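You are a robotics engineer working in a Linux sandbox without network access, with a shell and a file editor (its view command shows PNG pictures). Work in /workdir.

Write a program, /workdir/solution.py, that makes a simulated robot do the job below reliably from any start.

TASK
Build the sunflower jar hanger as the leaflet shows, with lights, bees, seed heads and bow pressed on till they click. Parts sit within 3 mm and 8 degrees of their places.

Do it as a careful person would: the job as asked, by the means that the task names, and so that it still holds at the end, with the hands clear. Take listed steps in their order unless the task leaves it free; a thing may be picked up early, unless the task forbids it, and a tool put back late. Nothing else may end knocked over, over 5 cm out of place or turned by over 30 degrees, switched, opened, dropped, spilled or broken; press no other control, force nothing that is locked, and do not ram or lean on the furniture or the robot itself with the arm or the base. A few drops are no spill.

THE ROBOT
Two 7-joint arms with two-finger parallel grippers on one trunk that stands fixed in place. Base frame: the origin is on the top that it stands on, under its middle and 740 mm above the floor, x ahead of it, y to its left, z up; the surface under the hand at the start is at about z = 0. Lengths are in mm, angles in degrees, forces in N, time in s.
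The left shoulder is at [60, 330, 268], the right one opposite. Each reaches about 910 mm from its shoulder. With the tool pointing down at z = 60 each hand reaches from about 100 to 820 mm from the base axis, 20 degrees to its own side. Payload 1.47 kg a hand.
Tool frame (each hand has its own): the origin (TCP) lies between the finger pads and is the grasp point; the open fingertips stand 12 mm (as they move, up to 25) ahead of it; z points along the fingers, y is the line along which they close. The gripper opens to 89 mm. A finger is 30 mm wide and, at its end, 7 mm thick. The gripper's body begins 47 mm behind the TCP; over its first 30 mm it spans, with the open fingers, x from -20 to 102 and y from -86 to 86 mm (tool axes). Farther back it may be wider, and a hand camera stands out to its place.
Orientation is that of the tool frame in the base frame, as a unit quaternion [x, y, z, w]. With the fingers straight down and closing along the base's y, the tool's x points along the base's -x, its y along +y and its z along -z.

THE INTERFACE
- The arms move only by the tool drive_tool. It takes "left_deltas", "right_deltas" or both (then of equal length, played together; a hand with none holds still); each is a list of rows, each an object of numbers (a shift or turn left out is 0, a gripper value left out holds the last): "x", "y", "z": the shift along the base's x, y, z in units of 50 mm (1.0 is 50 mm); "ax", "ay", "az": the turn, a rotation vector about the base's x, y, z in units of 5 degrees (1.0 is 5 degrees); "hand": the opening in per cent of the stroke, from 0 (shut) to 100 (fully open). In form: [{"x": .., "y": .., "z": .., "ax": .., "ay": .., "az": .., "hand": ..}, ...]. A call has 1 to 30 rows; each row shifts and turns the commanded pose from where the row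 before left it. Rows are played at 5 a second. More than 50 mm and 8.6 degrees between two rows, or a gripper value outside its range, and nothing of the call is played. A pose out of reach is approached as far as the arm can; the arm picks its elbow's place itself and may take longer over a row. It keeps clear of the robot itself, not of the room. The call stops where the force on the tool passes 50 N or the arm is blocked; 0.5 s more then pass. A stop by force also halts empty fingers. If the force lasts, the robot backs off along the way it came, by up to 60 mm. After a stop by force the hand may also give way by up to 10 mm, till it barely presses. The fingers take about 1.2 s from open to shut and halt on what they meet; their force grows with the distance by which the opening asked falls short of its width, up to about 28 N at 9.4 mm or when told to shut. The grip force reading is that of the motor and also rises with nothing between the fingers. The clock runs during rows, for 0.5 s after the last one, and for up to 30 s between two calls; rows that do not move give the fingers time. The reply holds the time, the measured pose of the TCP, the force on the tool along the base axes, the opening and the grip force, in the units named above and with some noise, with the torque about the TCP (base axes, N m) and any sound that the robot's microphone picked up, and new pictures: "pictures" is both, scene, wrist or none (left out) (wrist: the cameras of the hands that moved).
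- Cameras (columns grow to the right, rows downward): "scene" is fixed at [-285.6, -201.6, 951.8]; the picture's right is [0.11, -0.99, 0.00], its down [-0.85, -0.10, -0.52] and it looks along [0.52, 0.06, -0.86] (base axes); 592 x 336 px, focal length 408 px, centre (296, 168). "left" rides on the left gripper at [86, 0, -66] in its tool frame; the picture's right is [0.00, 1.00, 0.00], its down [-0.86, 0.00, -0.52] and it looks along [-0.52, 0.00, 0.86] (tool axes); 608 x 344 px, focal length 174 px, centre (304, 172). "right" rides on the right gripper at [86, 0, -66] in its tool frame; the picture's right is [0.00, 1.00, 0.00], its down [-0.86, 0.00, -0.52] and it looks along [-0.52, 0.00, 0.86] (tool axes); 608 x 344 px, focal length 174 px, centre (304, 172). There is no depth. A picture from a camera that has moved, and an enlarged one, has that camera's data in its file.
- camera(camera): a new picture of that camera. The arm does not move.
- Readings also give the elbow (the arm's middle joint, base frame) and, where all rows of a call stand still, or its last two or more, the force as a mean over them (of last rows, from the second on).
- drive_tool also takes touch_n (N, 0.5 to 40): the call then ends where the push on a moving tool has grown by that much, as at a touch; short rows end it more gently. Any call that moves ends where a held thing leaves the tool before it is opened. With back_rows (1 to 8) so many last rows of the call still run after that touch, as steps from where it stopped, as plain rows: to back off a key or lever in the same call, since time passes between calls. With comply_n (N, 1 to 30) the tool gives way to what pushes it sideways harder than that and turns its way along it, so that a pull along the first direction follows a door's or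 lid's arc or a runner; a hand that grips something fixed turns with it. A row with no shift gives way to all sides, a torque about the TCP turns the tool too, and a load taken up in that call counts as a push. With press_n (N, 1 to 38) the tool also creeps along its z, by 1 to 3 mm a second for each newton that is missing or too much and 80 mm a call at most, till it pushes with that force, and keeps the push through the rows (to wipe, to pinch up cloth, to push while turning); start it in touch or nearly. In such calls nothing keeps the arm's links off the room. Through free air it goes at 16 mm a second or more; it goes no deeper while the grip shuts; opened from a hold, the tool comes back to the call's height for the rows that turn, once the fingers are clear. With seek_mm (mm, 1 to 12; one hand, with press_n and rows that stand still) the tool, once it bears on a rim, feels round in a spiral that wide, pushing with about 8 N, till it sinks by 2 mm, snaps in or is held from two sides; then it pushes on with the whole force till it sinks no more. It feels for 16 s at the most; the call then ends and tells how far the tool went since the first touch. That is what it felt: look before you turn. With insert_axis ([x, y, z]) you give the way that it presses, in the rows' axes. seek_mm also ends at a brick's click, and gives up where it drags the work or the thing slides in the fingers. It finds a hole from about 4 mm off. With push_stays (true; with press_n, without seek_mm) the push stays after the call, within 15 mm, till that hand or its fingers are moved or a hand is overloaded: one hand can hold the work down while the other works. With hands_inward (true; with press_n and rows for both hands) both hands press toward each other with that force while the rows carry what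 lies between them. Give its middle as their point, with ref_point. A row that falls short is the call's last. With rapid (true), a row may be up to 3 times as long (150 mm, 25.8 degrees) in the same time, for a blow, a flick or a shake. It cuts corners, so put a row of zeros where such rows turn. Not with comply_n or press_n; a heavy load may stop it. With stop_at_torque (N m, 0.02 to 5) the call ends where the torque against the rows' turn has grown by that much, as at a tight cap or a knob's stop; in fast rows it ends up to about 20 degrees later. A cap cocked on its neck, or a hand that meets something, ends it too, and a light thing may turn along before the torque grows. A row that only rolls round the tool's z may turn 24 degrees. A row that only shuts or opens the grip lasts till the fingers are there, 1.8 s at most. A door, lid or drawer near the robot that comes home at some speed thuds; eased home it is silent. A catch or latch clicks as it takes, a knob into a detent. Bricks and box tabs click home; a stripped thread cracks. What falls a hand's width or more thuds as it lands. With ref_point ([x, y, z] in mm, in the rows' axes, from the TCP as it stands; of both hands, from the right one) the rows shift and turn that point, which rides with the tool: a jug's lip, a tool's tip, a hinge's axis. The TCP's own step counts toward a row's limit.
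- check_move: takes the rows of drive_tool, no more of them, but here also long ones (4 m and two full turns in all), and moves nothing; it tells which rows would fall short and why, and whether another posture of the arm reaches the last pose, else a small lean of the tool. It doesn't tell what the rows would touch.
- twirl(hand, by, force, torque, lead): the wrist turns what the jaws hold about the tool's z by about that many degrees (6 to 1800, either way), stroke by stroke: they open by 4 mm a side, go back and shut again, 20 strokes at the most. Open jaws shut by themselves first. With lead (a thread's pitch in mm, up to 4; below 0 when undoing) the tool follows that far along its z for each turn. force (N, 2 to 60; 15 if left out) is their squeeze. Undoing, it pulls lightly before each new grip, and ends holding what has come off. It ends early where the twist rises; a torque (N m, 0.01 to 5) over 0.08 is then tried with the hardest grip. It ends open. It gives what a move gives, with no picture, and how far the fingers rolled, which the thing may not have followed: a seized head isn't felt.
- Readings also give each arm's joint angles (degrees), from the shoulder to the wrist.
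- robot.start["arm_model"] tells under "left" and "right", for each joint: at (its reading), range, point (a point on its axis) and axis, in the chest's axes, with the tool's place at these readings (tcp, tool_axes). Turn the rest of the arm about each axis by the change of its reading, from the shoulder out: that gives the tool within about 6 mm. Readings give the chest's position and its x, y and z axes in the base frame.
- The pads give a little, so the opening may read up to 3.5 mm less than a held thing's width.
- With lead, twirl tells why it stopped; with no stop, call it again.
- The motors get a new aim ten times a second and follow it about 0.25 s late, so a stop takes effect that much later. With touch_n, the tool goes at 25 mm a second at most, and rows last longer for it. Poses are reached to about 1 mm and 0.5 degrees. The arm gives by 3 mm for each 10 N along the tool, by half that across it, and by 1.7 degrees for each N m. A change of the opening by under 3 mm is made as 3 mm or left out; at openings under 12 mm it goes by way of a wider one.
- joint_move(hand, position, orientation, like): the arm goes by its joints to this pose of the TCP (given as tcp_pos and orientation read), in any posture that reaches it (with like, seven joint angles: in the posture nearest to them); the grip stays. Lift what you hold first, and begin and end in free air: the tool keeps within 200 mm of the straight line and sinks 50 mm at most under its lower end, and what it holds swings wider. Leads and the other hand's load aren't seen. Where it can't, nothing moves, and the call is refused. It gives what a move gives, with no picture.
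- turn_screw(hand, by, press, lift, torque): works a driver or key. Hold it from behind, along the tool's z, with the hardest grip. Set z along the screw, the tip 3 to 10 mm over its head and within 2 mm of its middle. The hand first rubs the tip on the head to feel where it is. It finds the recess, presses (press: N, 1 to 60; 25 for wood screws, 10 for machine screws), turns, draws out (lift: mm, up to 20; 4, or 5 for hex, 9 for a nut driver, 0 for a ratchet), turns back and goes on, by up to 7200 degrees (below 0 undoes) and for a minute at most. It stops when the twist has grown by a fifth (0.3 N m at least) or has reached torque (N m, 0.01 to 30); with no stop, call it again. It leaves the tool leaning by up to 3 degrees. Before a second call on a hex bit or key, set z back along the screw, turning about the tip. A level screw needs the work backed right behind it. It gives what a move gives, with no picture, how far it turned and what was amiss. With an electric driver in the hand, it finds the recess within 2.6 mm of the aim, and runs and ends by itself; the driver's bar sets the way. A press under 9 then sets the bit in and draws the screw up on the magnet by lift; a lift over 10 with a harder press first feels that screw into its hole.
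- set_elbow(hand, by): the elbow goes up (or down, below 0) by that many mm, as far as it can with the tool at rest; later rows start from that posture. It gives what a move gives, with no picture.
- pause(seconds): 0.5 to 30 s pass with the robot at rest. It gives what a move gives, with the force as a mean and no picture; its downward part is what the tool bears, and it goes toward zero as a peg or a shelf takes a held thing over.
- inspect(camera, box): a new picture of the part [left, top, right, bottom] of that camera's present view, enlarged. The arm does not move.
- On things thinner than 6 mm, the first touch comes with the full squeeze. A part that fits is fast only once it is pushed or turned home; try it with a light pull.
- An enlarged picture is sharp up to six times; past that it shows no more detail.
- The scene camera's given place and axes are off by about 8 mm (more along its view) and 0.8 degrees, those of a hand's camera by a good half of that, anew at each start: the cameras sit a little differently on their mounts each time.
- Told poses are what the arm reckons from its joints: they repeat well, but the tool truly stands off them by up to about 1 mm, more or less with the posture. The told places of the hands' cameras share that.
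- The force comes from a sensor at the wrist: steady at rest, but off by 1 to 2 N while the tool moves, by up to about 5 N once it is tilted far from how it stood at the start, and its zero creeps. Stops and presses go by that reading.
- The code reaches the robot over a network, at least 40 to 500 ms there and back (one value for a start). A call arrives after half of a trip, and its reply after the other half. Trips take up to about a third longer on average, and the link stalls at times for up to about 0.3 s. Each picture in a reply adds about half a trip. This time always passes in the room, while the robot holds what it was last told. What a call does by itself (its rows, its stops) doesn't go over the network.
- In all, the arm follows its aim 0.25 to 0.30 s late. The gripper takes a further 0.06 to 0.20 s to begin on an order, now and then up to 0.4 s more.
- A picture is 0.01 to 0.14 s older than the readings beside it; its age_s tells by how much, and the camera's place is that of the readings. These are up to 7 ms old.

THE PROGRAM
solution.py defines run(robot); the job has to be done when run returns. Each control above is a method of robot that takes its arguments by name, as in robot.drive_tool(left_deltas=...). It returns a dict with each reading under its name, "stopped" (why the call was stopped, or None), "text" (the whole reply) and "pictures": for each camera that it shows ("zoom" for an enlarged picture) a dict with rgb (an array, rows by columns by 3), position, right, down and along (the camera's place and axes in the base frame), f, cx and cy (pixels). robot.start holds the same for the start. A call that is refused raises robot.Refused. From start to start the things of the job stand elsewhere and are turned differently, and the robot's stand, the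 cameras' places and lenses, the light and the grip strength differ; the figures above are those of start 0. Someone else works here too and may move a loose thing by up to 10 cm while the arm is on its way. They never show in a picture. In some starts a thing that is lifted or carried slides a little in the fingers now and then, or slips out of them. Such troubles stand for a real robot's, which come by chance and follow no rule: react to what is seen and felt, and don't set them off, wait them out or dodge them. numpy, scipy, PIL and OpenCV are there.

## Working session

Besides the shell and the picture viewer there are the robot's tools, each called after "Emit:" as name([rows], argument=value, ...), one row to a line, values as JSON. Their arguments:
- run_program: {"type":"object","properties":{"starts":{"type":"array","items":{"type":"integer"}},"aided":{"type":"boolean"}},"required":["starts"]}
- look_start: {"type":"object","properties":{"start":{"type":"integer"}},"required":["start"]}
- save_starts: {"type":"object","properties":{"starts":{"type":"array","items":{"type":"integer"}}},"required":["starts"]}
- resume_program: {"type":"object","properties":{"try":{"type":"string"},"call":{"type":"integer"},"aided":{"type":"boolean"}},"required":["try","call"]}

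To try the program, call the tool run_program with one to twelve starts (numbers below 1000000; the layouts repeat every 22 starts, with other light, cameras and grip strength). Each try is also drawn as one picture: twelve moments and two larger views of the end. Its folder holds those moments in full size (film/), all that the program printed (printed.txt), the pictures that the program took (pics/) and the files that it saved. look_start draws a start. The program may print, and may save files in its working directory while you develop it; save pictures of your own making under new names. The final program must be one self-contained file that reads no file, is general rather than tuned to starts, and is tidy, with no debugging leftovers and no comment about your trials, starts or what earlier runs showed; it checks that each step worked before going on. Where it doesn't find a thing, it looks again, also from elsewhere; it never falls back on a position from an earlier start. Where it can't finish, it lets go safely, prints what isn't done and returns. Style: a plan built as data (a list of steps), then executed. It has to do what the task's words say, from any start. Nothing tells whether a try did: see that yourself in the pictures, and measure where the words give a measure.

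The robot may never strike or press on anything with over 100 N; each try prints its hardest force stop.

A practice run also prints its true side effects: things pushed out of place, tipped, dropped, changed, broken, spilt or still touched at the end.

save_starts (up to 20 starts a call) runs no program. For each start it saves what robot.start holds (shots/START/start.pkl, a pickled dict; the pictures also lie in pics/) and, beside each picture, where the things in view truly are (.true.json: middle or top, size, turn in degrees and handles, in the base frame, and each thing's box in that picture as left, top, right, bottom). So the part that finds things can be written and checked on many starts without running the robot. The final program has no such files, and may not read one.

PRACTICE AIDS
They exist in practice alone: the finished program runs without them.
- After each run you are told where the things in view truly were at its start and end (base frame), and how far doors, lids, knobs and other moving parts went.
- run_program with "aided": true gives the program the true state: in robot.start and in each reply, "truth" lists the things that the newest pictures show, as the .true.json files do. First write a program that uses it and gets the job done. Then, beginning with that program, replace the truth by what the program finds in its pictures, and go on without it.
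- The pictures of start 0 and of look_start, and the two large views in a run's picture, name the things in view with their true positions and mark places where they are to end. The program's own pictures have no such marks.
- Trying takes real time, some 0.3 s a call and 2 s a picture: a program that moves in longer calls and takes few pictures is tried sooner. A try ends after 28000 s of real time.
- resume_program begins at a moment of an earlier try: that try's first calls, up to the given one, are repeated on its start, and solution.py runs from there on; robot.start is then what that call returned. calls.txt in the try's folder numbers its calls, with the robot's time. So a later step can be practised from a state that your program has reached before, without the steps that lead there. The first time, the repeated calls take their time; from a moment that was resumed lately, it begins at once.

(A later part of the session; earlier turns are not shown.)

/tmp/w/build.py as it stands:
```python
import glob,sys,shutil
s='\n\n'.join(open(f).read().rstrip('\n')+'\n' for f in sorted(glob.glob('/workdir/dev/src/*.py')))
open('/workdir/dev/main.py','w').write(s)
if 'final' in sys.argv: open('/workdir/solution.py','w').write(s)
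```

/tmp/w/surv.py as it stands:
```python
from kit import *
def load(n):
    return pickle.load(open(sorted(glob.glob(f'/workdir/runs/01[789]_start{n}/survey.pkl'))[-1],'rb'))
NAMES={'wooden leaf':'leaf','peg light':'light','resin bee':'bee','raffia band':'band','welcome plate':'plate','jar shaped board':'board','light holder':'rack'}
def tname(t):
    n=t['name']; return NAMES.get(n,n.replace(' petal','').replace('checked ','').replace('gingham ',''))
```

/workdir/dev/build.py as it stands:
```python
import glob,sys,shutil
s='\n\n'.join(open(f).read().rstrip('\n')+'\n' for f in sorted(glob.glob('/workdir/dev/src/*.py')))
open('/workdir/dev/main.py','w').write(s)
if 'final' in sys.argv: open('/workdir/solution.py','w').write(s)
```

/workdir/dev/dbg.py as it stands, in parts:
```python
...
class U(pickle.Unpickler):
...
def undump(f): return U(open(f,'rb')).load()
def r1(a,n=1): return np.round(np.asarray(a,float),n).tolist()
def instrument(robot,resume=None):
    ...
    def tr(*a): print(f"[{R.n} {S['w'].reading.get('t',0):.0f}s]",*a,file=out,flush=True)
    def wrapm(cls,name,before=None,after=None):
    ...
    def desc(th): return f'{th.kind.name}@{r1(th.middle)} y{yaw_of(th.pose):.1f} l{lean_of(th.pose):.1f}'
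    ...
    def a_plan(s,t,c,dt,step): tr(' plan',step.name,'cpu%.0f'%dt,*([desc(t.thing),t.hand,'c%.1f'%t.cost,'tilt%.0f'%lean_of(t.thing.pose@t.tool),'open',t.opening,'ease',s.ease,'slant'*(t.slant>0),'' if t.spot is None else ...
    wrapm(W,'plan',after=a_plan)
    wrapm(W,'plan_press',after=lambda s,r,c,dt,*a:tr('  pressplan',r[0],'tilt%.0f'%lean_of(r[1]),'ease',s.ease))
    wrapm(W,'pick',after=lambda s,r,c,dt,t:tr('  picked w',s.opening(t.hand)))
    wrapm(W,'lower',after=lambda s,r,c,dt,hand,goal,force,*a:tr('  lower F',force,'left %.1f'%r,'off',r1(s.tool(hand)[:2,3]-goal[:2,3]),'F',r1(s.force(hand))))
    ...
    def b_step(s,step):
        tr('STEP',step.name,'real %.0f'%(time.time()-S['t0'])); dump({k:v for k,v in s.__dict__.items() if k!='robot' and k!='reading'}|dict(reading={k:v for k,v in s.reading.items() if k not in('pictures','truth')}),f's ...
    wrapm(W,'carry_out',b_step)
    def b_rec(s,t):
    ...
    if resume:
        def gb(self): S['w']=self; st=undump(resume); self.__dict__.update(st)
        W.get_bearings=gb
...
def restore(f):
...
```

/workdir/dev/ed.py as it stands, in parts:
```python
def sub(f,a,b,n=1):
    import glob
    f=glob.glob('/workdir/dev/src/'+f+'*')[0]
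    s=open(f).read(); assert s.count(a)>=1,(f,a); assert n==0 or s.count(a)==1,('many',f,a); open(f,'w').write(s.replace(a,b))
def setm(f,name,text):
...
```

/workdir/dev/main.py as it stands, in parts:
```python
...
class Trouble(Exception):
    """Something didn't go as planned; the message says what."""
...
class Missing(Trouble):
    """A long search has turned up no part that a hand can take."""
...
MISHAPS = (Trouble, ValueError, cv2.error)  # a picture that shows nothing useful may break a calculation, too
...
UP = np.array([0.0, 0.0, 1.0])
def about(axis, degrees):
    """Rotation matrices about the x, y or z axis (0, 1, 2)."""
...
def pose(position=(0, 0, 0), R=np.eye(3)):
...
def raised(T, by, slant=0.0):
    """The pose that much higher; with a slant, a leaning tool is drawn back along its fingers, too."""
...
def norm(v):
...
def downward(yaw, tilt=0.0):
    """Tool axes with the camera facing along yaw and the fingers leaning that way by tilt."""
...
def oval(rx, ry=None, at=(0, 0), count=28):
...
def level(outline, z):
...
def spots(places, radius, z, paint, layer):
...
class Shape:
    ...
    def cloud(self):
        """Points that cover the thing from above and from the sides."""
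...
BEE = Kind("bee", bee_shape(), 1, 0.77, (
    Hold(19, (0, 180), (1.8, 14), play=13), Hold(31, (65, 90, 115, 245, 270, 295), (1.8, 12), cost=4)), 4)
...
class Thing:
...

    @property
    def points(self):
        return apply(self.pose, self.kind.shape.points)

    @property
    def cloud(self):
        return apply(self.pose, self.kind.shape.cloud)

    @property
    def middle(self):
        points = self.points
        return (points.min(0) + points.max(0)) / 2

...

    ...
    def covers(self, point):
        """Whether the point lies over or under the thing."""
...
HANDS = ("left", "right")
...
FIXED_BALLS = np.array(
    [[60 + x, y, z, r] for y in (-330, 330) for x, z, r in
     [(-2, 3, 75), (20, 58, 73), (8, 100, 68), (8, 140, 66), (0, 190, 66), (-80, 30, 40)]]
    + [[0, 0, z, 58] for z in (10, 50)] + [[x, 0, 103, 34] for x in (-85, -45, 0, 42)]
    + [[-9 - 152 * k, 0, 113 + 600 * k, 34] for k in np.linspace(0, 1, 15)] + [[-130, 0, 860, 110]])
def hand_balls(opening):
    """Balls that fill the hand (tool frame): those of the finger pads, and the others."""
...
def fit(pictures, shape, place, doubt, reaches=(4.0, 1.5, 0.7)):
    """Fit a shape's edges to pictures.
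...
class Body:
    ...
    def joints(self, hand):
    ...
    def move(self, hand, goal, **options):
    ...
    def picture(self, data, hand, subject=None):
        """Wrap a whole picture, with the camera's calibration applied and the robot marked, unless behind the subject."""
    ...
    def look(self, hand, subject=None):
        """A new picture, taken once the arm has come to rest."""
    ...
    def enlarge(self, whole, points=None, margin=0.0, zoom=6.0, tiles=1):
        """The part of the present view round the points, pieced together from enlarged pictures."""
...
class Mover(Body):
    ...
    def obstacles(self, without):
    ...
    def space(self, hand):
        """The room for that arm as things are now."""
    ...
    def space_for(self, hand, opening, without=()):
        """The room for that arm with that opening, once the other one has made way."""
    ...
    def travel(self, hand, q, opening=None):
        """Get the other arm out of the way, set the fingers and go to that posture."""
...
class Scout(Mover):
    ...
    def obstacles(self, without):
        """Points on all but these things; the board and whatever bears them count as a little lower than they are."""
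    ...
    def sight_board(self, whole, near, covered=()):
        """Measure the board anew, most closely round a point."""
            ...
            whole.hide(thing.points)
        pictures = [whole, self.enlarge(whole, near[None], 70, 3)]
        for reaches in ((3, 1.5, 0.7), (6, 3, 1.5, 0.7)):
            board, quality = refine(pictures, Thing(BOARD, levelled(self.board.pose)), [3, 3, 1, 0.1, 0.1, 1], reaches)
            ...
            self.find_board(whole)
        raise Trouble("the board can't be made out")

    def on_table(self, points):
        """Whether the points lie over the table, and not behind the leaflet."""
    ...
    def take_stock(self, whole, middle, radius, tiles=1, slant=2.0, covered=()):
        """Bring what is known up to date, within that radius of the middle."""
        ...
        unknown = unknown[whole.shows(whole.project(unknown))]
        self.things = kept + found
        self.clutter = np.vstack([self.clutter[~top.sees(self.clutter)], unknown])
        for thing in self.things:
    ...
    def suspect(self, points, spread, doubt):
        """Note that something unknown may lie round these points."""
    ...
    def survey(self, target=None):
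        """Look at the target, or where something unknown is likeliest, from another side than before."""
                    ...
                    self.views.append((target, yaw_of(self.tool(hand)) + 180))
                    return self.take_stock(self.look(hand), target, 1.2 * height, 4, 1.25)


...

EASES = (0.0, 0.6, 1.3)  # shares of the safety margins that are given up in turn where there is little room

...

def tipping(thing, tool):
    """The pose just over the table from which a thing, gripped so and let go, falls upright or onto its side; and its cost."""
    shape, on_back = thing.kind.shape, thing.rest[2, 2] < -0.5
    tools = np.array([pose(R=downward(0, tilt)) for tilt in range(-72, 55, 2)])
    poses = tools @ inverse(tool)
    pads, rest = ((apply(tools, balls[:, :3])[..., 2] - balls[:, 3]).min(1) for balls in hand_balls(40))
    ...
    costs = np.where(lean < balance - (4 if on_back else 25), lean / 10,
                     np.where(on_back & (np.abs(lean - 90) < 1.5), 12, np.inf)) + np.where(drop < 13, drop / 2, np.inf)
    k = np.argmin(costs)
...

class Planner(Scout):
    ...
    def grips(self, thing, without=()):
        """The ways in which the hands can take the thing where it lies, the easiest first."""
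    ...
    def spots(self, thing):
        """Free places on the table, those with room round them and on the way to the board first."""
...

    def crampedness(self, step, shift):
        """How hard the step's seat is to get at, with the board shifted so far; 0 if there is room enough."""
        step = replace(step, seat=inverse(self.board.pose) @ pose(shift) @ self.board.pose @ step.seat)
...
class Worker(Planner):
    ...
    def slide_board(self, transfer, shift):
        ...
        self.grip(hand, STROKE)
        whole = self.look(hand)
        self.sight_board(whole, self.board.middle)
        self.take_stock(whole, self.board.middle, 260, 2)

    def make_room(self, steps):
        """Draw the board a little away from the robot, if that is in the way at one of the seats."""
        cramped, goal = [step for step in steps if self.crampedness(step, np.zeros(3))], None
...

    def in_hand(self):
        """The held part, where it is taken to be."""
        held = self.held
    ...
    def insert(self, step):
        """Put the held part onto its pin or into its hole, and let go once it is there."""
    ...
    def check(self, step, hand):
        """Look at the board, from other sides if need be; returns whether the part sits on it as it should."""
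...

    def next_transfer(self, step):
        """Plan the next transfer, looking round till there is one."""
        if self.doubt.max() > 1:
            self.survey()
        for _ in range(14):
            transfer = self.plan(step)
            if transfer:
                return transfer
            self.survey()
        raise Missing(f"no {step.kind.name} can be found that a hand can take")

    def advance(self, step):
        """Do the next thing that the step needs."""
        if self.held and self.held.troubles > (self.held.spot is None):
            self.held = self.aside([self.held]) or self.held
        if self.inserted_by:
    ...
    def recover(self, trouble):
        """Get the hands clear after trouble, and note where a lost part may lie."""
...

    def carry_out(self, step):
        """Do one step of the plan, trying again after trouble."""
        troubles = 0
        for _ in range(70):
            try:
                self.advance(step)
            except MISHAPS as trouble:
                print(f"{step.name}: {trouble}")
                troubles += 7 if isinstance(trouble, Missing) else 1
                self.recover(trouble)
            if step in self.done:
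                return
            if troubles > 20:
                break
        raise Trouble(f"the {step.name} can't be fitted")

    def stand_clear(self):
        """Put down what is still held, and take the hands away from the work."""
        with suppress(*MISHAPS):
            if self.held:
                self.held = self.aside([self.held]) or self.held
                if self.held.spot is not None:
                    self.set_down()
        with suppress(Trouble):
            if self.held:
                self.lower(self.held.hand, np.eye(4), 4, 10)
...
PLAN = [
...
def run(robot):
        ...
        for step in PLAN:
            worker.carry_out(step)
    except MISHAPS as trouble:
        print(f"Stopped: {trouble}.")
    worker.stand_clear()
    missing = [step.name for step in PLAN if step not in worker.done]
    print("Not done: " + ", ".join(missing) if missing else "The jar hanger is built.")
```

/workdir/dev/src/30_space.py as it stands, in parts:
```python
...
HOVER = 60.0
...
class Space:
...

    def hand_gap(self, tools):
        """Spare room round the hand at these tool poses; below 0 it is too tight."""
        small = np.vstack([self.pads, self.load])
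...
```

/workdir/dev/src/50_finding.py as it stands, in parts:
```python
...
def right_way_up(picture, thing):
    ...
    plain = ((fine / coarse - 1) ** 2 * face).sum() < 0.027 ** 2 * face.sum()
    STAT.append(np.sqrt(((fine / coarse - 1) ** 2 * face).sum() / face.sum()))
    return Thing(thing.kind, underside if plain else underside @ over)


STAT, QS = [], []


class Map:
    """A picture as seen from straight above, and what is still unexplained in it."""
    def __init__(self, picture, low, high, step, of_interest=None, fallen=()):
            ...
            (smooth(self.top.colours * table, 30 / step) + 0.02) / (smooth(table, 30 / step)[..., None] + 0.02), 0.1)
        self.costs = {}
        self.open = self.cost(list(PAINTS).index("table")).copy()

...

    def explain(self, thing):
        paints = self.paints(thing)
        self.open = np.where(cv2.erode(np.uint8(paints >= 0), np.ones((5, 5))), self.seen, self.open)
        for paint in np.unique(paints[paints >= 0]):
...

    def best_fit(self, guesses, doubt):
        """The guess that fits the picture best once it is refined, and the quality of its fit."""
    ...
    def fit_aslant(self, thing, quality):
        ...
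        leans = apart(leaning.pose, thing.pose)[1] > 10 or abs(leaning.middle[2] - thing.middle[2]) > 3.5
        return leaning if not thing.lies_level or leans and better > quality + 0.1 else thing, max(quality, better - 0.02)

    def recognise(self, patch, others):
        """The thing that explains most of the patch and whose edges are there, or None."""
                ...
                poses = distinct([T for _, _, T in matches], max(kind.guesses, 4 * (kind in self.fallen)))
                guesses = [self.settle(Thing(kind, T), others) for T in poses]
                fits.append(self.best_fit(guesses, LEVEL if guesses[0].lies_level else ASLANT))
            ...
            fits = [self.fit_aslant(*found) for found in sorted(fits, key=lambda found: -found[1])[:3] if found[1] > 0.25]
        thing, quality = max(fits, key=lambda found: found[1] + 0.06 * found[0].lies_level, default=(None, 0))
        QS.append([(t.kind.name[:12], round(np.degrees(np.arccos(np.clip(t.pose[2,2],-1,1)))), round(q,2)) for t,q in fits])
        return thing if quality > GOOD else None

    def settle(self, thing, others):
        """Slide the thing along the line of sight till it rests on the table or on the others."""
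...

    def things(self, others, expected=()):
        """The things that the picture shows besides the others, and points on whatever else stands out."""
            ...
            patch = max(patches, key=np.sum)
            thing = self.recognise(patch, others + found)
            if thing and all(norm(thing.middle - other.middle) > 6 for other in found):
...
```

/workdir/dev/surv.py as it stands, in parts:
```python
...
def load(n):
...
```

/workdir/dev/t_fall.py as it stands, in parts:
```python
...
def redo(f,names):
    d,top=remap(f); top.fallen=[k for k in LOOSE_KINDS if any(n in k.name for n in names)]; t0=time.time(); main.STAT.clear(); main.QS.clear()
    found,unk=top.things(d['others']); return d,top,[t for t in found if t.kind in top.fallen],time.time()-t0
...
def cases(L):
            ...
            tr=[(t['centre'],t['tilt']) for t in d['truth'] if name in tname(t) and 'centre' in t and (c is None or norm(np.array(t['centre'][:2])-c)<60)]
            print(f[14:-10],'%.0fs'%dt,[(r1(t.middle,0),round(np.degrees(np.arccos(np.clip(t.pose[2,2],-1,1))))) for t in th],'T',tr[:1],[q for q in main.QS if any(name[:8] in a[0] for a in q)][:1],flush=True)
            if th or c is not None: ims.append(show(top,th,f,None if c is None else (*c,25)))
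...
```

```bash
cd /workdir/dev; cp -r src /tmp/src_v2; cat > /tmp/e2.py <<'EOF'
import sys; sys.path.insert(0,'/workdir/dev')
from ed import *
# finding
sub('50',"    STAT.append(np.sqrt(((fine / coarse - 1) ** 2 * face).sum() / face.sum()))\n","")
sub('50',"STAT, QS = [], []\n\n\n","")
sub('50',"        QS.append([(t.kind.name[:12], round(np.degrees(np.arccos(np.clip(t.pose[2,2],-1,1)))), round(q,2)) for t,q in fits])\n","")
sub('50',"        self.costs = {}\n","        self.costs, self.known = {}, []\n")
sub('50',"""    def explain(self, thing):
""","""    def explain(self, thing):
        self.known.append(thing)
""")
setm('50','best_fit','''
    def slid(self, thing, up):
        """The thing moved along the line of sight till it is that much higher."""
        line = self.picture.camera[:3, 3] - thing.middle
        return Thing(thing.kind, pose(line * up / line[2]) @ thing.pose)

    def settle(self, thing):
        """The thing on the table; or on a known thing, if it would lie on that."""
        for other in sorted(self.known, key=lambda other: -other.top):
            if other.kind.deck and other.covers(self.slid(thing, other.top).middle):
                return self.slid(thing, other.top)
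        return thing

    def floor(self, thing):
        """The height of the surface under the thing's foot."""
        foot = thing.foot
        return max([0.0] + [other.top for other in self.known if other.kind.deck and other.top < foot[2] + 6 and other.covers(foot)])

    def credit(self, found):
        """How much speaks for a fit: its quality, but far less if the thing leans or floats with nothing to bear it."""
        (thing, quality), floor = found, self.floor(found[0])
        if thing.lies_level and thing.foot[2] < floor + 2:
            return quality + 0.06
        props = np.vstack([other.cloud for other in self.known])
        return quality - 0.3 * (cKDTree(props[props[:, 2] > floor + 3]).query(thing.cloud)[0].min() > 6)

    def best_fit(self, guesses, doubt):
        """The guess that fits the picture best once it is refined, and the quality of its fit."""
        for keep, reaches in ((4, (4,)), (1, (3, 1.5, 1))):
            fits = sorted((refine([self.picture], guess, doubt, reaches) for guess in guesses), key=lambda found: -found[1])
            guesses = [thing for thing, _ in fits[:keep]]
        thing, quality = fits[0]
        if thing.kind in self.fallen:
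            thing = right_way_up(self.picture, thing)
        possible = self.sees(thing.cloud).mean() > 0.55 and -4 < thing.foot[2] < 55
        return self.slid(thing, max(self.floor(thing) - thing.foot[2], 0)), quality * possible
''')
import re
s=open('/workdir/dev/src/50_finding.py').read()
i=s.rindex("    def settle(self, thing, others):"); j=s.index("    def things(self")
open('/workdir/dev/src/50_finding.py','w').write(s[:i]+s[j:])
sub('50',"""        return leaning if not thing.lies_level or leans and better > quality + 0.1 else thing, max(quality, better - 0.02)
""","""        if not thing.lies_level or leans and self.credit((leaning, better)) > quality + 0.1:
            thing = leaning
        return thing, max(quality, better - 0.02)
""")
sub('50',"def recognise(self, patch, others):","def recognise(self, patch):")
sub('50',"self.settle(Thing(kind, T), others)","self.settle(Thing(kind, T))")
sub('50',"key=lambda found: found[1] + 0.06 * found[0].lies_level, default","key=self.credit, default")
sub('50',"self.recognise(patch, others + found)","self.recognise(patch)")
# thing
sub('10','''    @property
    def rest(self):
''','''    @property
    def foot(self):
        points = self.points
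        return points[np.argmin(points[:, 2])]

    @property
    def top(self):
        return self.pose[2, 3] + self.kind.deck

    @property
    def rest(self):
''')
# scout
sub('75',"""        self.things = kept + found
""","""        self.things = kept + [thing for thing in found if all(
            other.kind is not thing.kind or norm(other.middle - thing.middle) > 10 for other in self.fitted)]
""")
sub('75','''        pictures = [whole, self.enlarge(whole, near[None], 70, 3)]
''','''        pictures, before = [whole, self.enlarge(whole, near[None], 70, 3)], self.board.pose
''')
sub('75','''        raise Trouble("the board can't be made out")
''','''        self.board.pose = before
        raise Trouble("the board can't be made out")
''')
sub('75','''                    return self.take_stock(self.look(hand), target, 1.2 * height, 4, 1.25)
''','''                    whole = self.look(hand)
                    if norm(target - self.board.middle) < 200:
                        with suppress(Trouble):
                            self.sight_board(whole, self.board.middle)
                    return self.take_stock(whole, target, 1.2 * height, 4, 1.25)
''')
# planner
sub('80',"np.where(on_back & (np.abs(lean - 90) < 1.5), 12, np.inf))","np.where(by_its_side & (np.abs(lean - 90) < 1.5), 12, np.inf))")
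sub('80',"""    tools = np.array([pose(R=downward(0, tilt)) for tilt in range(-72, 55, 2)])
""","""    by_its_side = on_back and len(thing.kind.rests) > 2
    tools = np.array([pose(R=downward(0, tilt)) for tilt in range(-72, 55, 2)])
""")
EOF
python3 /tmp/e2.py; python3 build.py; sed -i 's/; main.STAT.clear(); main.QS.clear()//; s/,\[q for q in main.QS if any(name\[:8\] in a\[0\] for a in q)\]\[:1\]//' t_fall.py; python3 - <<'EOF'
from t_fall import *
cases([('035_start3',676,2,'light',(655,-295)),('035_start3',832,2,'light',(106,-123)),('035_start5',948,1,'light',(516,139)),('035_start5',1018,2,'light',(186,109)),
('035_start11',860,6,'light',None),('035_start5',285,1,'leaf',(158,-162)),('035_start18',329,1,'leaf',(186,30)),('035_start18',620,1,'bee',(149,365)),('035_start20',438,1,'bee',(60,-19)),('035_start9',219,1,'leaf',(411,-388)),('035_start11',1275,2,'small orange',(280,-348)),('035_start11',1342,1,'large yellow',(304,-291))])
EOF
```

```text
035_start3/st/0676 1s [([655.0, -295.0, 17.0], 0)] T [([654.0, -296.0, 17.0], 0)]
035_start3/st/0682 1s [([655.0, -295.0, 17.0], 0)] T [([654.0, -296.0, 17.0], 0)]
035_start3/st/0832 1s [([106.0, -124.0, 17.0], 0)] T [([106.0, -124.0, 17.0], 0)]
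035_start3/st/0838 1s [([106.0, -125.0, 17.0], 0)] T [([106.0, -124.0, 17.0], 0)]
035_start5/st/0948 1s [([517.0, 138.0, 17.0], 0)] T [([516.0, 138.0, 17.0], 0)]
035_start5/st/1018 1s [([186.0, 108.0, 17.0], 0)] T [([185.0, 109.0, 17.0], 0)]
035_start5/st/1024 1s [([186.0, 108.0, 17.0], 0)] T [([185.0, 109.0, 17.0], 0)]
035_start11/st/0884 4s [([214.0, -216.0, 29.0], 0)] T [([214.0, -217.0, 23.0], 0)]
035_start11/st/0890 0s [([212.0, -215.0, 29.0], 0)] T [([214.0, -217.0, 23.0], 0)]
035_start11/st/0896 0s [([212.0, -215.0, 29.0], 0)] T [([214.0, -217.0, 23.0], 0)]
035_start11/st/0902 1s [([217.0, -219.0, 28.0], 33)] T [([214.0, -217.0, 23.0], 0)]
035_start11/st/0908 1s [([212.0, -214.0, 29.0], 0)] T [([214.0, -217.0, 23.0], 0)]
035_start11/st/0914 1s [([212.0, -215.0, 29.0], 0)] T [([214.0, -217.0, 23.0], 0)]
035_start5/st/0285 6s [([158.0, -162.0, 5.0], 0)] T [([158.0, -161.0, 5.0], 0)]
035_start18/st/0329 6s [([186.0, 30.0, 5.0], 0)] T [([186.0, 29.0, 5.0], 0)]
035_start18/st/0620 4s [([152.0, 364.0, 10.0], 90)] T [([149.0, 365.0, 9.0], 90)]
035_start20/st/0438 9s [([59.0, -21.0, 10.0], 90)] T [([60.0, -19.0, 10.0], 135)]
035_start9/st/0219 2s [([411.0, -388.0, 13.0], 138)] T [([426.0, -343.0, 17.0], 0)]
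035_start11/st/1275 5s [([280.0, -348.0, 39.0], 50)] T [([282.0, -350.0, 43.0], 50)]
035_start11/st/1281 2s [([280.0, -348.0, 40.0], 50)] T [([282.0, -350.0, 43.0], 50)]
035_start11/st/1342 7s [] T [([302.0, -291.0, 26.0], 12)]
```

```bash
cd /workdir/runs; grep -oh "bee@[^T']*T\[[^]]*\] y[-0-9.]* tilt[0-9]*" */trace.txt | sed -E 's/.*T\[([0-9.-]*), ([0-9.-]*), ([0-9.]*)\].*tilt([0-9]*)/\4 z\3/' | awk '$1>8' | sort -n | uniq -c | tr '\n' ';'; echo;  grep -oh "head@[^T']*T\[[^]]*\] y[-0-9.]* tilt[0-9]*" */trace.txt | sed -E 's/.*T\[([0-9.-]*), ([0-9.-]*), ([0-9.]*)\].*tilt([0-9]*)/\4 z\3/' | awk '$1>8' | sort -n | uniq -c | tr '\n' ';'; cd ../dev;  python3 - <<'EOF'
from t_fall import *
cases([('035_start11',1342,1,'large yellow',(304,-291)),('035_start11',1402,2,'large yellow',(304,-291))])
EOF
```

```text
      1 14 z23.0;      1 29 z23.0;      1 34 z23.0;      6 90 z21.0;      7 90 z9.0;      1 180 z7.0;
035_start11/st/1342 7s [] T [([302.0, -291.0, 26.0], 12)]
035_start11/st/1402 5s [([304.0, -291.0, 26.0], 12)] T [([302.0, -291.0, 26.0], 12)]
035_start11/st/1408 2s [([303.0, -292.0, 24.0], 12)] T [([302.0, -291.0, 26.0], 12)]
```

View /workdir/v/m.png

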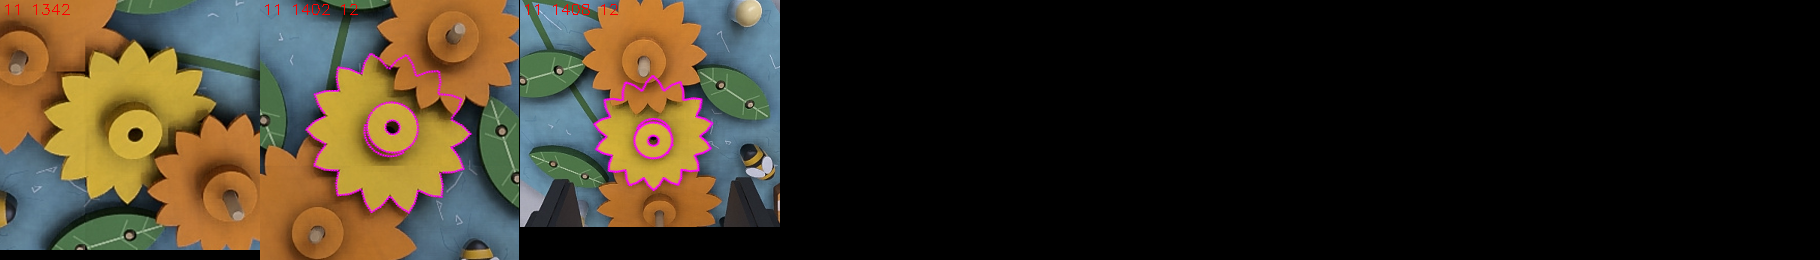

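```bash
cd /workdir/dev; cat > /tmp/e3.py <<'EOF'
import sys; sys.path.insert(0,'/workdir/dev')
from ed import *
sub('30','''    def hand_gap(self, tools):
''','''    def part_gap(self, points):
        """Spare room beside the points of a part."""
        return np.min([self.from_room(points, 0), self.from_things(points, 0),
                       gap_between(points, np.zeros(1), FIXED_BALLS[:, :3], FIXED_BALLS[:, 3])], 0)

    def hand_gap(self, tools):
''')
sub('80','''def tipping(thing, tool):
''','''def sweeps(thing, way):
    """Poses in which the shut fingertips stand behind the thing, to push it along that way; and how poor each push is."""
    pads, points, side = hand_balls(0)[0], thing.points, np.cross(UP, way)
    leans = [np.eye(3), *about(1, [25, -25, 45, -45]), *about(0, [25, -25, 45, -45])]
    tools, costs = [], []
    for R in (about(2, np.degrees(np.arctan2(way[1], way[0])) + yaw) @ lean @ downward(0) for yaw in (0, 90, 180, 270) for lean in leans):
        balls = pads[:, :3] @ R.T
        z = thing.foot[2] + 1.8 - (balls[:, 2] - pads[:, 3]).min()
        tip = balls[balls[:, 2] + z < max(points[:, 2].max(), thing.foot[2] + 12)]
        back = (points @ way).min() - (tip @ way).max() - 10
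        for aside in (0, 5, -5, 10, -10):
            tools.append(pose(back * way + ((thing.middle - tip.mean(0)) @ side + aside) * side + z * UP, R))
            costs.append(abs(aside) / 3 + 2 * abs(R[:, 0] @ way))
    return np.array(tools), np.array(costs)


def tipping(thing, tool):
''')
sub('80','''    def crampedness(self, step, shift):
''','''    def plan_sweep(self, thing):
        """How to push a thing out of a tight spot: hand, pose, posture over it and shift; or None."""
        distances = np.linspace(0, SWEEP, 7)[:, None, None]
        points = thing.cloud[::max(len(thing.cloud) // 60, 1)] + UP
        for self.ease in EASES:
            options = []
            for hand in HANDS:
                around, through = self.space_for(hand, 0), self.space_for(hand, 0, (thing,))
                for way in level(oval(1, count=24), 0):
                    room, end = through.part_gap(points + 0.8 * distances * way), thing.middle + SWEEP * way
                    if room.min() < min(room[0], 2) - 1.5 or not self.on_table(end + SWEEP * way):
                        continue
                    tools, poor = sweeps(thing, way)
                    free = np.flatnonzero(np.min([through.hand_gap(pose(far * way) @ tools) for far in distances.ravel()], 0) > 0)
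                    costs, postures = self.costs(around, [np.eye(4)], tools[free]) if len(free) else ([[]], [[]])
                    options += [(cost + poor[k] - room[-1] / 6 + norm(end - self.board.middle) / 40, hand, tools[k], q, SWEEP * way)
                                for k, cost, q in zip(free, costs[0], postures[0]) if np.isfinite(cost)]
            if options:
                return min(options, key=lambda option: option[0] + RANDOM.random())[1:]

    def crampedness(self, step, shift):
''')
sub('80',"EASES = (0.0, 0.6, 1.3)","SWEEP = 90.0  # how far the fingertips go to push a thing out of a tight spot\nEASES = (0.0, 0.6, 1.3)")
sub('90','''    def in_hand(self):
''','''    def sweep(self, thing):
        """Push a thing that no hand can take toward open table, if there is a way to."""
        plan = self.plan_sweep(thing)
        if plan:
            hand, tool, q, shift = plan
            self.travel(hand, q, 0)
            self.move(hand, raised(tool, 25), touch_n=6, rest=2)
            if not self.move(hand, tool, step=3, touch_n=4, rest=1):
                self.shift(hand, shift, step=4, touch_n=6)
            self.refused[hand].append(self.joints(hand))
            self.shift(hand, [0, 0, HOVER], step=15)
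            self.fallen.add(thing.kind)
            self.suspect(thing.middle + shift / 2, 70, 3)

    def in_hand(self):
''')
setm('90','next_transfer','''
    def next_transfer(self, step):
        """Plan the next transfer; till there is one, look round and push parts out of tight spots."""
        if self.doubt.max() > 1:
            self.survey()
        for attempt in range(14):
            transfer = self.plan(step)
            if transfer:
                return transfer
            stuck = [thing for thing in self.things if thing.kind is step.kind]
            if stuck and attempt % 2:
                self.sweep(stuck[attempt // 2 % len(stuck)])
            self.survey(stuck[0].middle if stuck and attempt % 4 == 0 else None)
        raise Missing(f"no {step.kind.name} can be found that a hand can take")
''')
setm('90','carry_out','''
    def carry_out(self, step):
        """Do one step of the plan, trying again after trouble."""
        troubles = 0
        for _ in range(70):
            if step in self.done or troubles > 20:
                break
            try:
                self.advance(step)
            except MISHAPS as trouble:
                print(f"{step.name}: {trouble}")
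                troubles += 7 if isinstance(trouble, Missing) else 1
                self.recover(trouble)
        if step not in self.done:
            raise Trouble(f"the {step.name} can't be fitted")

    def look_over(self):
        """Look at the finished work; a step whose part has come loose again counts as not done."""
        self.fallen.update(step.kind for step in self.done if not step.clicks)
        self.survey(self.board.middle)
        for step in [step for step in self.done if any(thing.kind is step.kind for thing in self.things)]:
            if not any(self.check(step, hand) for hand in HANDS):
                print(f"{step.name}: it has come loose")
                self.done.remove(step)
''')
sub('95','''            worker.carry_out(step)
''','''            worker.carry_out(step)
        worker.look_over()
        for step in PLAN:
            worker.carry_out(step)
''')
EOF
python3 /tmp/e3.py; python3 build.py; cat > t_sweep.py <<'EOF'
from dbg import *
from t_rescue import last
for run in ('035_start6','035_start20','035_start18'):
    w=restore(last(run)); th=[t for t in w.things if t.kind is BEE]
    for t in th:
        t.pose=raised(t.pose,-t.foot[2]); t0=time.time(); print(run,r1(t.middle),'grips',[len(w.grips(t)) for w.ease in (0,1)]); p=w.plan_sweep(t)
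        print('   ',p and (p[0],r1(p[1][:3,3]),'z',r1(p[1][:3,2],2),'x',r1(p[1][:3,0],2),r1(p[3])),'ease',w.ease,'%.1fs'%(time.time()-t0))
EOF
python3 t_sweep.py
```

```text
035_start6 [622.4, 34.9, 7.4] grips [0, 0]
    ('left', [657.9, 52.1, 22.7], 'z', [-0.0, -0.71, -0.71], 'x', [-1.0, 0.0, -0.0], [-90.0, 0.0, 0.0]) ease 1.3 5.6s
035_start20 [58.9, -20.9, 13.5] grips [0, 0]
    ('left', [66.1, -61.4, 22.7], 'z', [-0.68, 0.18, -0.71], 'x', [-0.26, -0.97, -0.0], [23.3, 86.9, 0.0]) ease 0.6 4.4s
035_start18 [147.5, 363.0, 9.5] grips [0, 0]
    None ease 1.3 8.1s
```

```bash
cd /workdir/dev; cat > /tmp/t.py <<'EOF'
import sys; sys.path.insert(0,'/workdir/dev')
from dbg import *
from t_rescue import last
w=restore(last('035_start18')); t=[t for t in w.things if t.kind is BEE][0]; t.pose=raised(t.pose,-t.foot[2]); t.pose[:2,3]+=[1.5,2]
print(r1(w.board.pose[:3,3]),len(w.clutter),r1(w.clutter[norm(w.clutter-t.middle)<80],0)[:12])
w.ease=1.3
points=t.cloud[::5]+UP; distances=np.linspace(0,90,7)[:,None,None]
for hand in HANDS:
  around,through=w.space_for(hand,0),w.space_for(hand,0,(t,))
  for way in level(oval(1,count=24),0):
    room=through.part_gap(points+.8*distances*way)
    if room.min()<min(room[0],2)-1.5: continue
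    for up in (0,5,11):
        tools,poor=sweeps(t,way); tools=raised(tools,up)
        g=np.min([through.hand_gap(pose(far*way)@tools) for far in distances.ravel()],0)
        free=g>0
        c=w.costs(around,[np.eye(4)],tools[free])[0] if free.any() else np.array([np.inf])
        if up==0 or free.any(): print(hand,round(np.degrees(np.arctan2(way[1],way[0]))),up,r1(room,0),'best gap %.1f'%g.max(),free.sum(),r1(c.min()))
EOF
python3 /tmp/t.py
```

```text
[325.3, 270.4, -0.0] 31 []
left 0 0 [2.0, 11.0, 4.0, 2.0, 1.0, 2.0, 2.0] best gap -13.9 0 inf
left 15 0 [2.0, 12.0, 7.0, 4.0, 4.0, 8.0, 9.0] best gap -19.5 0 inf
left 30 0 [2.0, 12.0, 13.0, 12.0, 15.0, 21.0, 25.0] best gap -20.1 0 inf
left 45 0 [2.0, 11.0, 19.0, 21.0, 25.0, 25.0, 25.0] best gap -17.4 0 inf
left 60 0 [2.0, 10.0, 20.0, 25.0, 25.0, 25.0, 25.0] best gap -11.9 0 inf
left 75 0 [2.0, 9.0, 17.0, 25.0, 25.0, 25.0, 25.0] best gap -4.0 0 inf
left 90 0 [2.0, 7.0, 13.0, 21.0, 25.0, 25.0, 25.0] best gap -0.2 0 inf
left 90 5 [2.0, 7.0, 13.0, 21.0, 25.0, 25.0, 25.0] best gap 2.2 4 inf
left 90 11 [2.0, 7.0, 13.0, 21.0, 25.0, 25.0, 25.0] best gap 3.7 7 6.0
left 105 0 [2.0, 5.0, 9.0, 15.0, 22.0, 25.0, 25.0] best gap 0.1 2 inf
left 105 5 [2.0, 5.0, 9.0, 15.0, 22.0, 25.0, 25.0] best gap 0.2 2 inf
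left 105 11 [2.0, 5.0, 9.0, 15.0, 22.0, 25.0, 25.0] best gap 3.7 15 4.0
left 120 0 [2.0, 2.0, 4.0, 8.0, 12.0, 16.0, 21.0] best gap -1.9 0 inf
left 120 11 [2.0, 2.0, 4.0, 8.0, 12.0, 16.0, 21.0] best gap 3.7 14 4.4
left -75 0 [2.0, 1.0, 2.0, 2.0, 2.0, 2.0, 1.0] best gap -0.4 0 inf
left -75 5 [2.0, 1.0, 2.0, 2.0, 2.0, 2.0, 1.0] best gap 0.2 2 6.3
left -75 11 [2.0, 1.0, 2.0, 2.0, 2.0, 2.0, 1.0] best gap 3.7 15 3.7
left -60 0 [2.0, 3.0, 1.0, 2.0, 1.0, 2.0, 1.0] best gap -1.9 0 inf
left -60 11 [2.0, 3.0, 1.0, 2.0, 1.0, 2.0, 1.0] best gap 3.7 11 4.1
left -45 0 [2.0, 6.0, 1.0, 1.0, 2.0, 1.0, 2.0] best gap -2.1 0 inf
left -45 11 [2.0, 6.0, 1.0, 1.0, 2.0, 1.0, 2.0] best gap 3.7 7 4.4
left -30 0 [2.0, 8.0, 3.0, 1.0, 2.0, 1.0, 2.0] best gap -2.3 0 inf
left -30 11 [2.0, 8.0, 3.0, 1.0, 2.0, 1.0, 2.0] best gap 3.7 2 inf
left -15 0 [2.0, 10.0, 2.0, 2.0, 1.0, 2.0, 1.0] best gap -5.3 0 inf
right 0 0 [2.0, 11.0, 4.0, 2.0, 1.0, 2.0, 2.0] best gap -13.9 0 inf
right 15 0 [2.0, 12.0, 7.0, 4.0, 4.0, 8.0, 9.0] best gap -19.5 0 inf
right 30 0 [2.0, 12.0, 13.0, 12.0, 15.0, 21.0, 25.0] best gap -20.1 0 inf
right 45 0 [2.0, 11.0, 19.0, 21.0, 25.0, 25.0, 25.0] best gap -17.4 0 inf
right 60 0 [2.0, 10.0, 20.0, 25.0, 25.0, 25.0, 25.0] best gap -11.9 0 inf
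right 75 0 [2.0, 9.0, 17.0, 25.0, 25.0, 25.0, 25.0] best gap -4.0 0 inf
right 90 0 [2.0, 7.0, 13.0, 21.0, 25.0, 25.0, 25.0] best gap -0.2 0 inf
right 90 5 [2.0, 7.0, 13.0, 21.0, 25.0, 25.0, 25.0] best gap 2.2 4 inf
right 90 11 [2.0, 7.0, 13.0, 21.0, 25.0, 25.0, 25.0] best gap 3.7 7 3.7
right 105 0 [2.0, 5.0, 9.0, 15.0, 22.0, 25.0, 25.0] best gap 0.1 2 inf
right 105 5 [2.0, 5.0, 9.0, 15.0, 22.0, 25.0, 25.0] best gap 0.2 2 inf
right 105 11 [2.0, 5.0, 9.0, 15.0, 22.0, 25.0, 25.0] best gap 3.7 15 inf
right 120 0 [2.0, 2.0, 4.0, 8.0, 12.0, 16.0, 21.0] best gap -1.9 0 inf
right 120 11 [2.0, 2.0, 4.0, 8.0, 12.0, 16.0, 21.0] best gap 3.7 14 inf
right -75 0 [2.0, 1.0, 2.0, 2.0, 2.0, 2.0, 1.0] best gap -0.4 0 inf
right -75 5 [2.0, 1.0, 2.0, 2.0, 2.0, 2.0, 1.0] best gap 0.2 2 inf
right -75 11 [2.0, 1.0, 2.0, 2.0, 2.0, 2.0, 1.0] best gap 3.7 15 inf
right -60 0 [2.0, 3.0, 1.0, 2.0, 1.0, 2.0, 1.0] best gap -1.9 0 inf
right -60 11 [2.0, 3.0, 1.0, 2.0, 1.0, 2.0, 1.0] best gap 3.7 11 inf
right -45 0 [2.0, 6.0, 1.0, 1.0, 2.0, 1.0, 2.0] best gap -2.1 0 inf
right -45 11 [2.0, 6.0, 1.0, 1.0, 2.0, 1.0, 2.0] best gap 3.7 7 inf
right -30 0 [2.0, 8.0, 3.0, 1.0, 2.0, 1.0, 2.0] best gap -2.3 0 inf
right -30 11 [2.0, 8.0, 3.0, 1.0, 2.0, 1.0, 2.0] best gap 3.7 2 inf
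right -15 0 [2.0, 10.0, 2.0, 2.0, 1.0, 2.0, 1.0] best gap -5.3 0 inf
```

```bash
cd /workdir/dev; cat > /tmp/e4.py <<'EOF'
import sys; sys.path.insert(0,'/workdir/dev')
from ed import *
setm('30','part_gap','')
s=open('src/30_space.py').read().replace("\n\n\n    def hand_gap","\n\n    def hand_gap"); open('src/30_space.py','w').write(s)
setm('80','sweeps','''
def sweeps(thing, way):
    """Poses in which the shut fingertips stand behind the thing, to push it along that way; and how poor each push is."""
    pads, points, side = hand_balls(0)[0], thing.points, np.cross(UP, way)
    leans = [np.eye(3), *about(1, [25, -25, 45, -45]), *about(0, [25, -25, 45, -45])]
    heading, height = np.degrees(np.arctan2(way[1], way[0])), np.ptp(points[:, 2])
    tools, costs = [], []
    for R in (about(2, heading + yaw) @ lean @ downward(0) for yaw in (0, 90, 180, 270) for lean in leans):
        balls = pads[:, :3] @ R.T
        bottom = (balls[:, 2] - pads[:, 3]).min()
        tip = balls[balls[:, 2] < bottom + 12]
        back = (points @ way).min() - (tip @ way).max() - 12
        for aside, up in ((aside, up) for aside in (0, 5, -5, 10, -10) for up in (1.8, 0.65 * height)):
            tools.append(pose(back * way + ((thing.middle - tip.mean(0)) @ side + aside) * side + (thing.foot[2] + up - bottom) * UP, R))
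            costs.append(abs(aside) / 3 + up / 4 + 2 * abs(R[:, 0] @ way))
    return np.array(tools), np.array(costs)
''')
setm('80','plan_sweep','''
    def ways_out(self, thing):
        """Directions in which the thing can slide away, and how tight it is where each one leads."""
        others = self.obstacles((thing,))
        others = cKDTree(others[others[:, 2] > thing.foot[2] + 2, :2])
        for way in level(oval(1, count=24), 0):
            path = thing.cloud + np.linspace(0, SWEEP - 15, 6)[:, None, None] * way
            beside = others.query(path[..., :2], distance_upper_bound=60)[0].min(1)
            room = np.minimum(self.space(HANDS[0]).from_room(path, 0), gap_between(path, np.zeros(1), FIXED_BALLS[:, :3], FIXED_BALLS[:, 3]))
            if beside[2:].min() > 2 and room.min() > min(room[0], 0) - 2 and self.on_table(thing.middle + 2 * SWEEP * way):
                yield way, norm(path[-1, 0] - self.board.middle) / 40 - min(beside[-1], room[-1], 50) / 8

    def plan_sweep(self, thing):
        """How to push a thing out of a tight spot: hand, pose, posture over it and shift; or None."""
        ways = [(way, tightness, *sweeps(thing, way)) for way, tightness in self.ways_out(thing)]
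        for self.ease in EASES:
            options = []
            for hand in HANDS:
                around, through = self.space_for(hand, 0), self.space_for(hand, 0, (thing,))
                for way, tightness, tools, poor in ways:
                    free = np.min([through.hand_gap(pose(far * way) @ tools) for far in np.linspace(0, SWEEP, 7)], 0) > 0
                    if free.any():
                        costs, postures = (a[0] for a in self.costs(around, [np.eye(4)], tools[free]))
                        options += [(cost + tightness + RANDOM.random(), hand, tool, q, SWEEP * way)
                                    for cost, tool, q in zip(costs + poor[free], tools[free], postures) if np.isfinite(cost)]
            if options:
                return min(options, key=lambda option: option[0])[1:]
''')
EOF
python3 /tmp/e4.py; python3 build.py; python3 t_sweep.py
cat > x_resume.py <<'EOF'
"experiment: go on from a saved worker state of an earlier try"
import sys; sys.path.insert(0,'/workdir/dev')
import dbg, main
from dbg import *
def run(robot):
    f,steps=open('/workdir/dev/resume.txt').read().split()
    W=main.Worker; W.make_room=lambda *a:None
    done=len(undump(f)['done']); del main.PLAN[done+int(steps):]
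    dbg.instrument(robot,f)
EOF
python3 - <<'EOF'
s=open('/workdir/dev/dbg.py').read()
s=s.replace("    wrapm(W,'plan',after=a_plan)\n","    wrapm(W,'plan',after=a_plan)\n    wrapm(W,'plan_sweep',after=lambda s,p,c,dt,t:tr('  SWEEP',desc(t),p and (p[0],r1(p[1][:3,3]),'z',r1(p[1][:3,2],2),r1(p[3])),'ease',s.ease,'cpu%.0f'%dt))\n")
s=s.replace("        tr('STEP',step.name","        if step in s.done: return\n        tr('STEP',step.name")
s=s.replace("self.__dict__.update(st)","st.pop('reading'); self.__dict__.update(st)")
open('/workdir/dev/dbg.py','w').write(s)
EOF
ls ../runs/035_start6/st/*state* ../runs/035_start20/st/*state* ../runs/035_start18/st/*state* ../runs/035_start18/st/*trouble* | tail -40 | tr '\n' ' '
```

```text
035_start6 [622.4, 34.9, 7.4] grips [0, 0]
    None ease 1.3 7.9s
035_start20 [58.9, -20.9, 13.5] grips [0, 0]
    ('left', [58.3, -66.1, 22.7], 'z', [-0.61, 0.35, -0.71], 'x', [-0.5, -0.87, -0.0], [45.0, 77.9, 0.0]) ease 0.0 3.9s
035_start18 [147.5, 363.0, 9.5] grips [0, 0]
    ('left', [179.9, 341.3, 33.3], 'z', [-0.61, -0.35, -0.71], 'x', [-0.5, 0.87, -0.0], [-45.0, 77.9, 0.0]) ease 0.6 4.5s
../runs/035_start18/st/0107_state.pkl ../runs/035_start18/st/0122_trouble.pkl ../runs/035_start18/st/0175_state.pkl ../runs/035_start18/st/0229_state.pkl ../runs/035_start18/st/0235_trouble.pkl ../runs/035_start18/st/0274_trouble.pkl ../runs/035_start18/st/0360_state.pkl ../runs/035_start18/st/0418_state.pkl ../runs/035_start18/st/0450_state.pkl ../runs/035_start18/st/0489_state.pkl ../runs/035_start18/st/0504_trouble.pkl ../runs/035_start18/st/0584_state.pkl ../runs/035_start18/st/0603_trouble.pkl ../runs/035_start18/st/0837_trouble.pkl ../runs/035_start18/st/1040_trouble.pkl ../runs/035_start18/st/1241_trouble.pkl ../runs/035_start20/st/0058_state.pkl ../runs/035_start20/st/0104_state.pkl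 ../runs/035_start20/st/0144_state.pkl ../runs/035_start20/st/0192_state.pkl ../runs/035_start20/st/0226_state.pkl ../runs/035_start20/st/0338_state.pkl ../runs/035_start20/st/0407_state.pkl ../runs/035_start20/st/0514_state.pkl ../runs/035_start6/st/0061_state.pkl ../runs/035_start6/st/0141_state.pkl ../runs/035_start6/st/0178_state.pkl ../runs/035_start6/st/0249_state.pkl ../runs/035_start6/st/0309_state.pkl ../runs/035_start6/st/0340_state.pkl ../runs/035_start6/st/0416_state.pkl ../runs/035_start6/st/0563_state.pkl 
```

```bash
cd /workdir/dev; cat > /tmp/e5.py <<'EOF'
import sys; sys.path.insert(0,'/workdir/dev')
from ed import *
sub('80',"""    heading, height = np.degrees(np.arctan2(way[1], way[0])), np.ptp(points[:, 2])
""","""    heading = np.degrees(np.arctan2(way[1], way[0]))
    offsets = [(share * np.ptp(points @ side), up) for share in (0, 0.2, -0.2, 0.35, -0.35, 0.5, -0.5)
               for up in (1.8, 0.65 * np.ptp(points[:, 2]))]
""")
sub('80',"in ((aside, up) for aside in (0, 5, -5, 10, -10) for up in (1.8, 0.65 * height)):","in offsets:")
EOF
python3 /tmp/e5.py; python3 build.py; python3 t_sweep.py; cp x_resume.py ../solution.py; echo "/workdir/runs/035_start20/st/0514_state.pkl 1" > resume.txt
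```

```text
035_start6 [622.4, 34.9, 7.4] grips [0, 0]
    None ease 1.3 12.5s
035_start20 [58.9, -20.9, 13.5] grips [0, 0]
    ('left', [60.1, -67.1, 22.7], 'z', [-0.61, 0.35, -0.71], 'x', [-0.5, -0.87, -0.0], [45.0, 77.9, 0.0]) ease 0.0 5.6s
035_start18 [147.5, 363.0, 9.5] grips [0, 0]
    ('left', [183.5, 333.7, 33.3], 'z', [-0.68, -0.18, -0.71], 'x', [-0.26, 0.97, -0.0], [-23.3, 86.9, 0.0]) ease 0.0 3.7s
```

Emit:
resume_program(try="035_start20", call=514, aided=true)

```text
start 20: the program ran to its end; ended at 1758 s after 860 calls; force stops 0; side effects: none; picture: runs/036_start20/film.png
truly, at the start (base frame, mm): jar shaped board middle [295.0, -167.0, 27.0], turned 174.0 degrees; wooden leaf middle [473.0, -484.0, 5.0], turned -149.0 degrees; wooden leaf middle [150.0, -478.0, 5.0], turned -169.0 degrees; wooden leaf middle [331.0, -376.0, 5.0], turned -128.0 degrees; large orange petal ring middle [311.0, -718.0, 6.0], turned 151.0 degrees; large yellow petal ring middle [209.0, -376.0, 6.0], turned -8.0 degrees; small orange petal ring middle [455.0, -709.0, 6.0], turned 70.0 degrees; small yellow petal ring middle [403.0, -592.0, 6.0], turned -37.0 degrees; raffia band middle [280.0, 20.0, 6.0], turned 98.0 degrees; welcome plate middle [523.0, 230.0, 5.0], turned -22.0 degrees; peg light middle [446.0, 300.0, 6.0], turned 24.0 degrees; peg light middle [474.0, 61.0, 6.0], turned 161.0 degrees; peg light middle [487.0, 4.0, 6.0], turned -9.0 degrees; peg light middle [587.0, 304.0, 6.0], turned 76.0 degrees; peg light middle [420.0, 4.0, 6.0], turned 139.0 degrees; resin bee middle [133.0, 74.0, 7.0], turned 54.0 degrees
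truly, at the end (base frame, mm): jar shaped board middle [296.0, -167.0, 27.0], turned 174.0 degrees; wooden leaf middle [259.0, -104.0, 17.0], turned -171.0 degrees; wooden leaf middle [161.0, -174.0, 17.0], turned -124.0 degrees; wooden leaf middle [212.0, -222.0, 17.0], turned -166.0 degrees; large orange petal ring middle [311.0, -718.0, 6.0], turned 151.0 degrees; large yellow petal ring middle [209.0, -376.0, 6.0], turned -8.0 degrees; small orange petal ring middle [455.0, -709.0, 6.0], turned 70.0 degrees; small yellow petal ring middle [403.0, -592.0, 6.0], turned -37.0 degrees; raffia band middle [425.0, -181.0, 18.0], turned 174.0 degrees; welcome plate middle [374.0, -123.0, 17.0], turned -97.0 degrees; peg light middle [446.0, 300.0, 6.0], turned 24.0 degrees; peg light middle [474.0, 61.0, 6.0], turned 161.0 degrees; peg light middle [487.0, 4.0, 6.0], turned -9.0 degrees; peg light middle [587.0, 304.0, 6.0], turned 76.0 degrees; peg light middle [420.0, 4.0, 6.0], turned 139.0 degrees; resin bee middle [64.0, 8.0, 7.0], turned -160.0 degrees
Not done: bee 3
```

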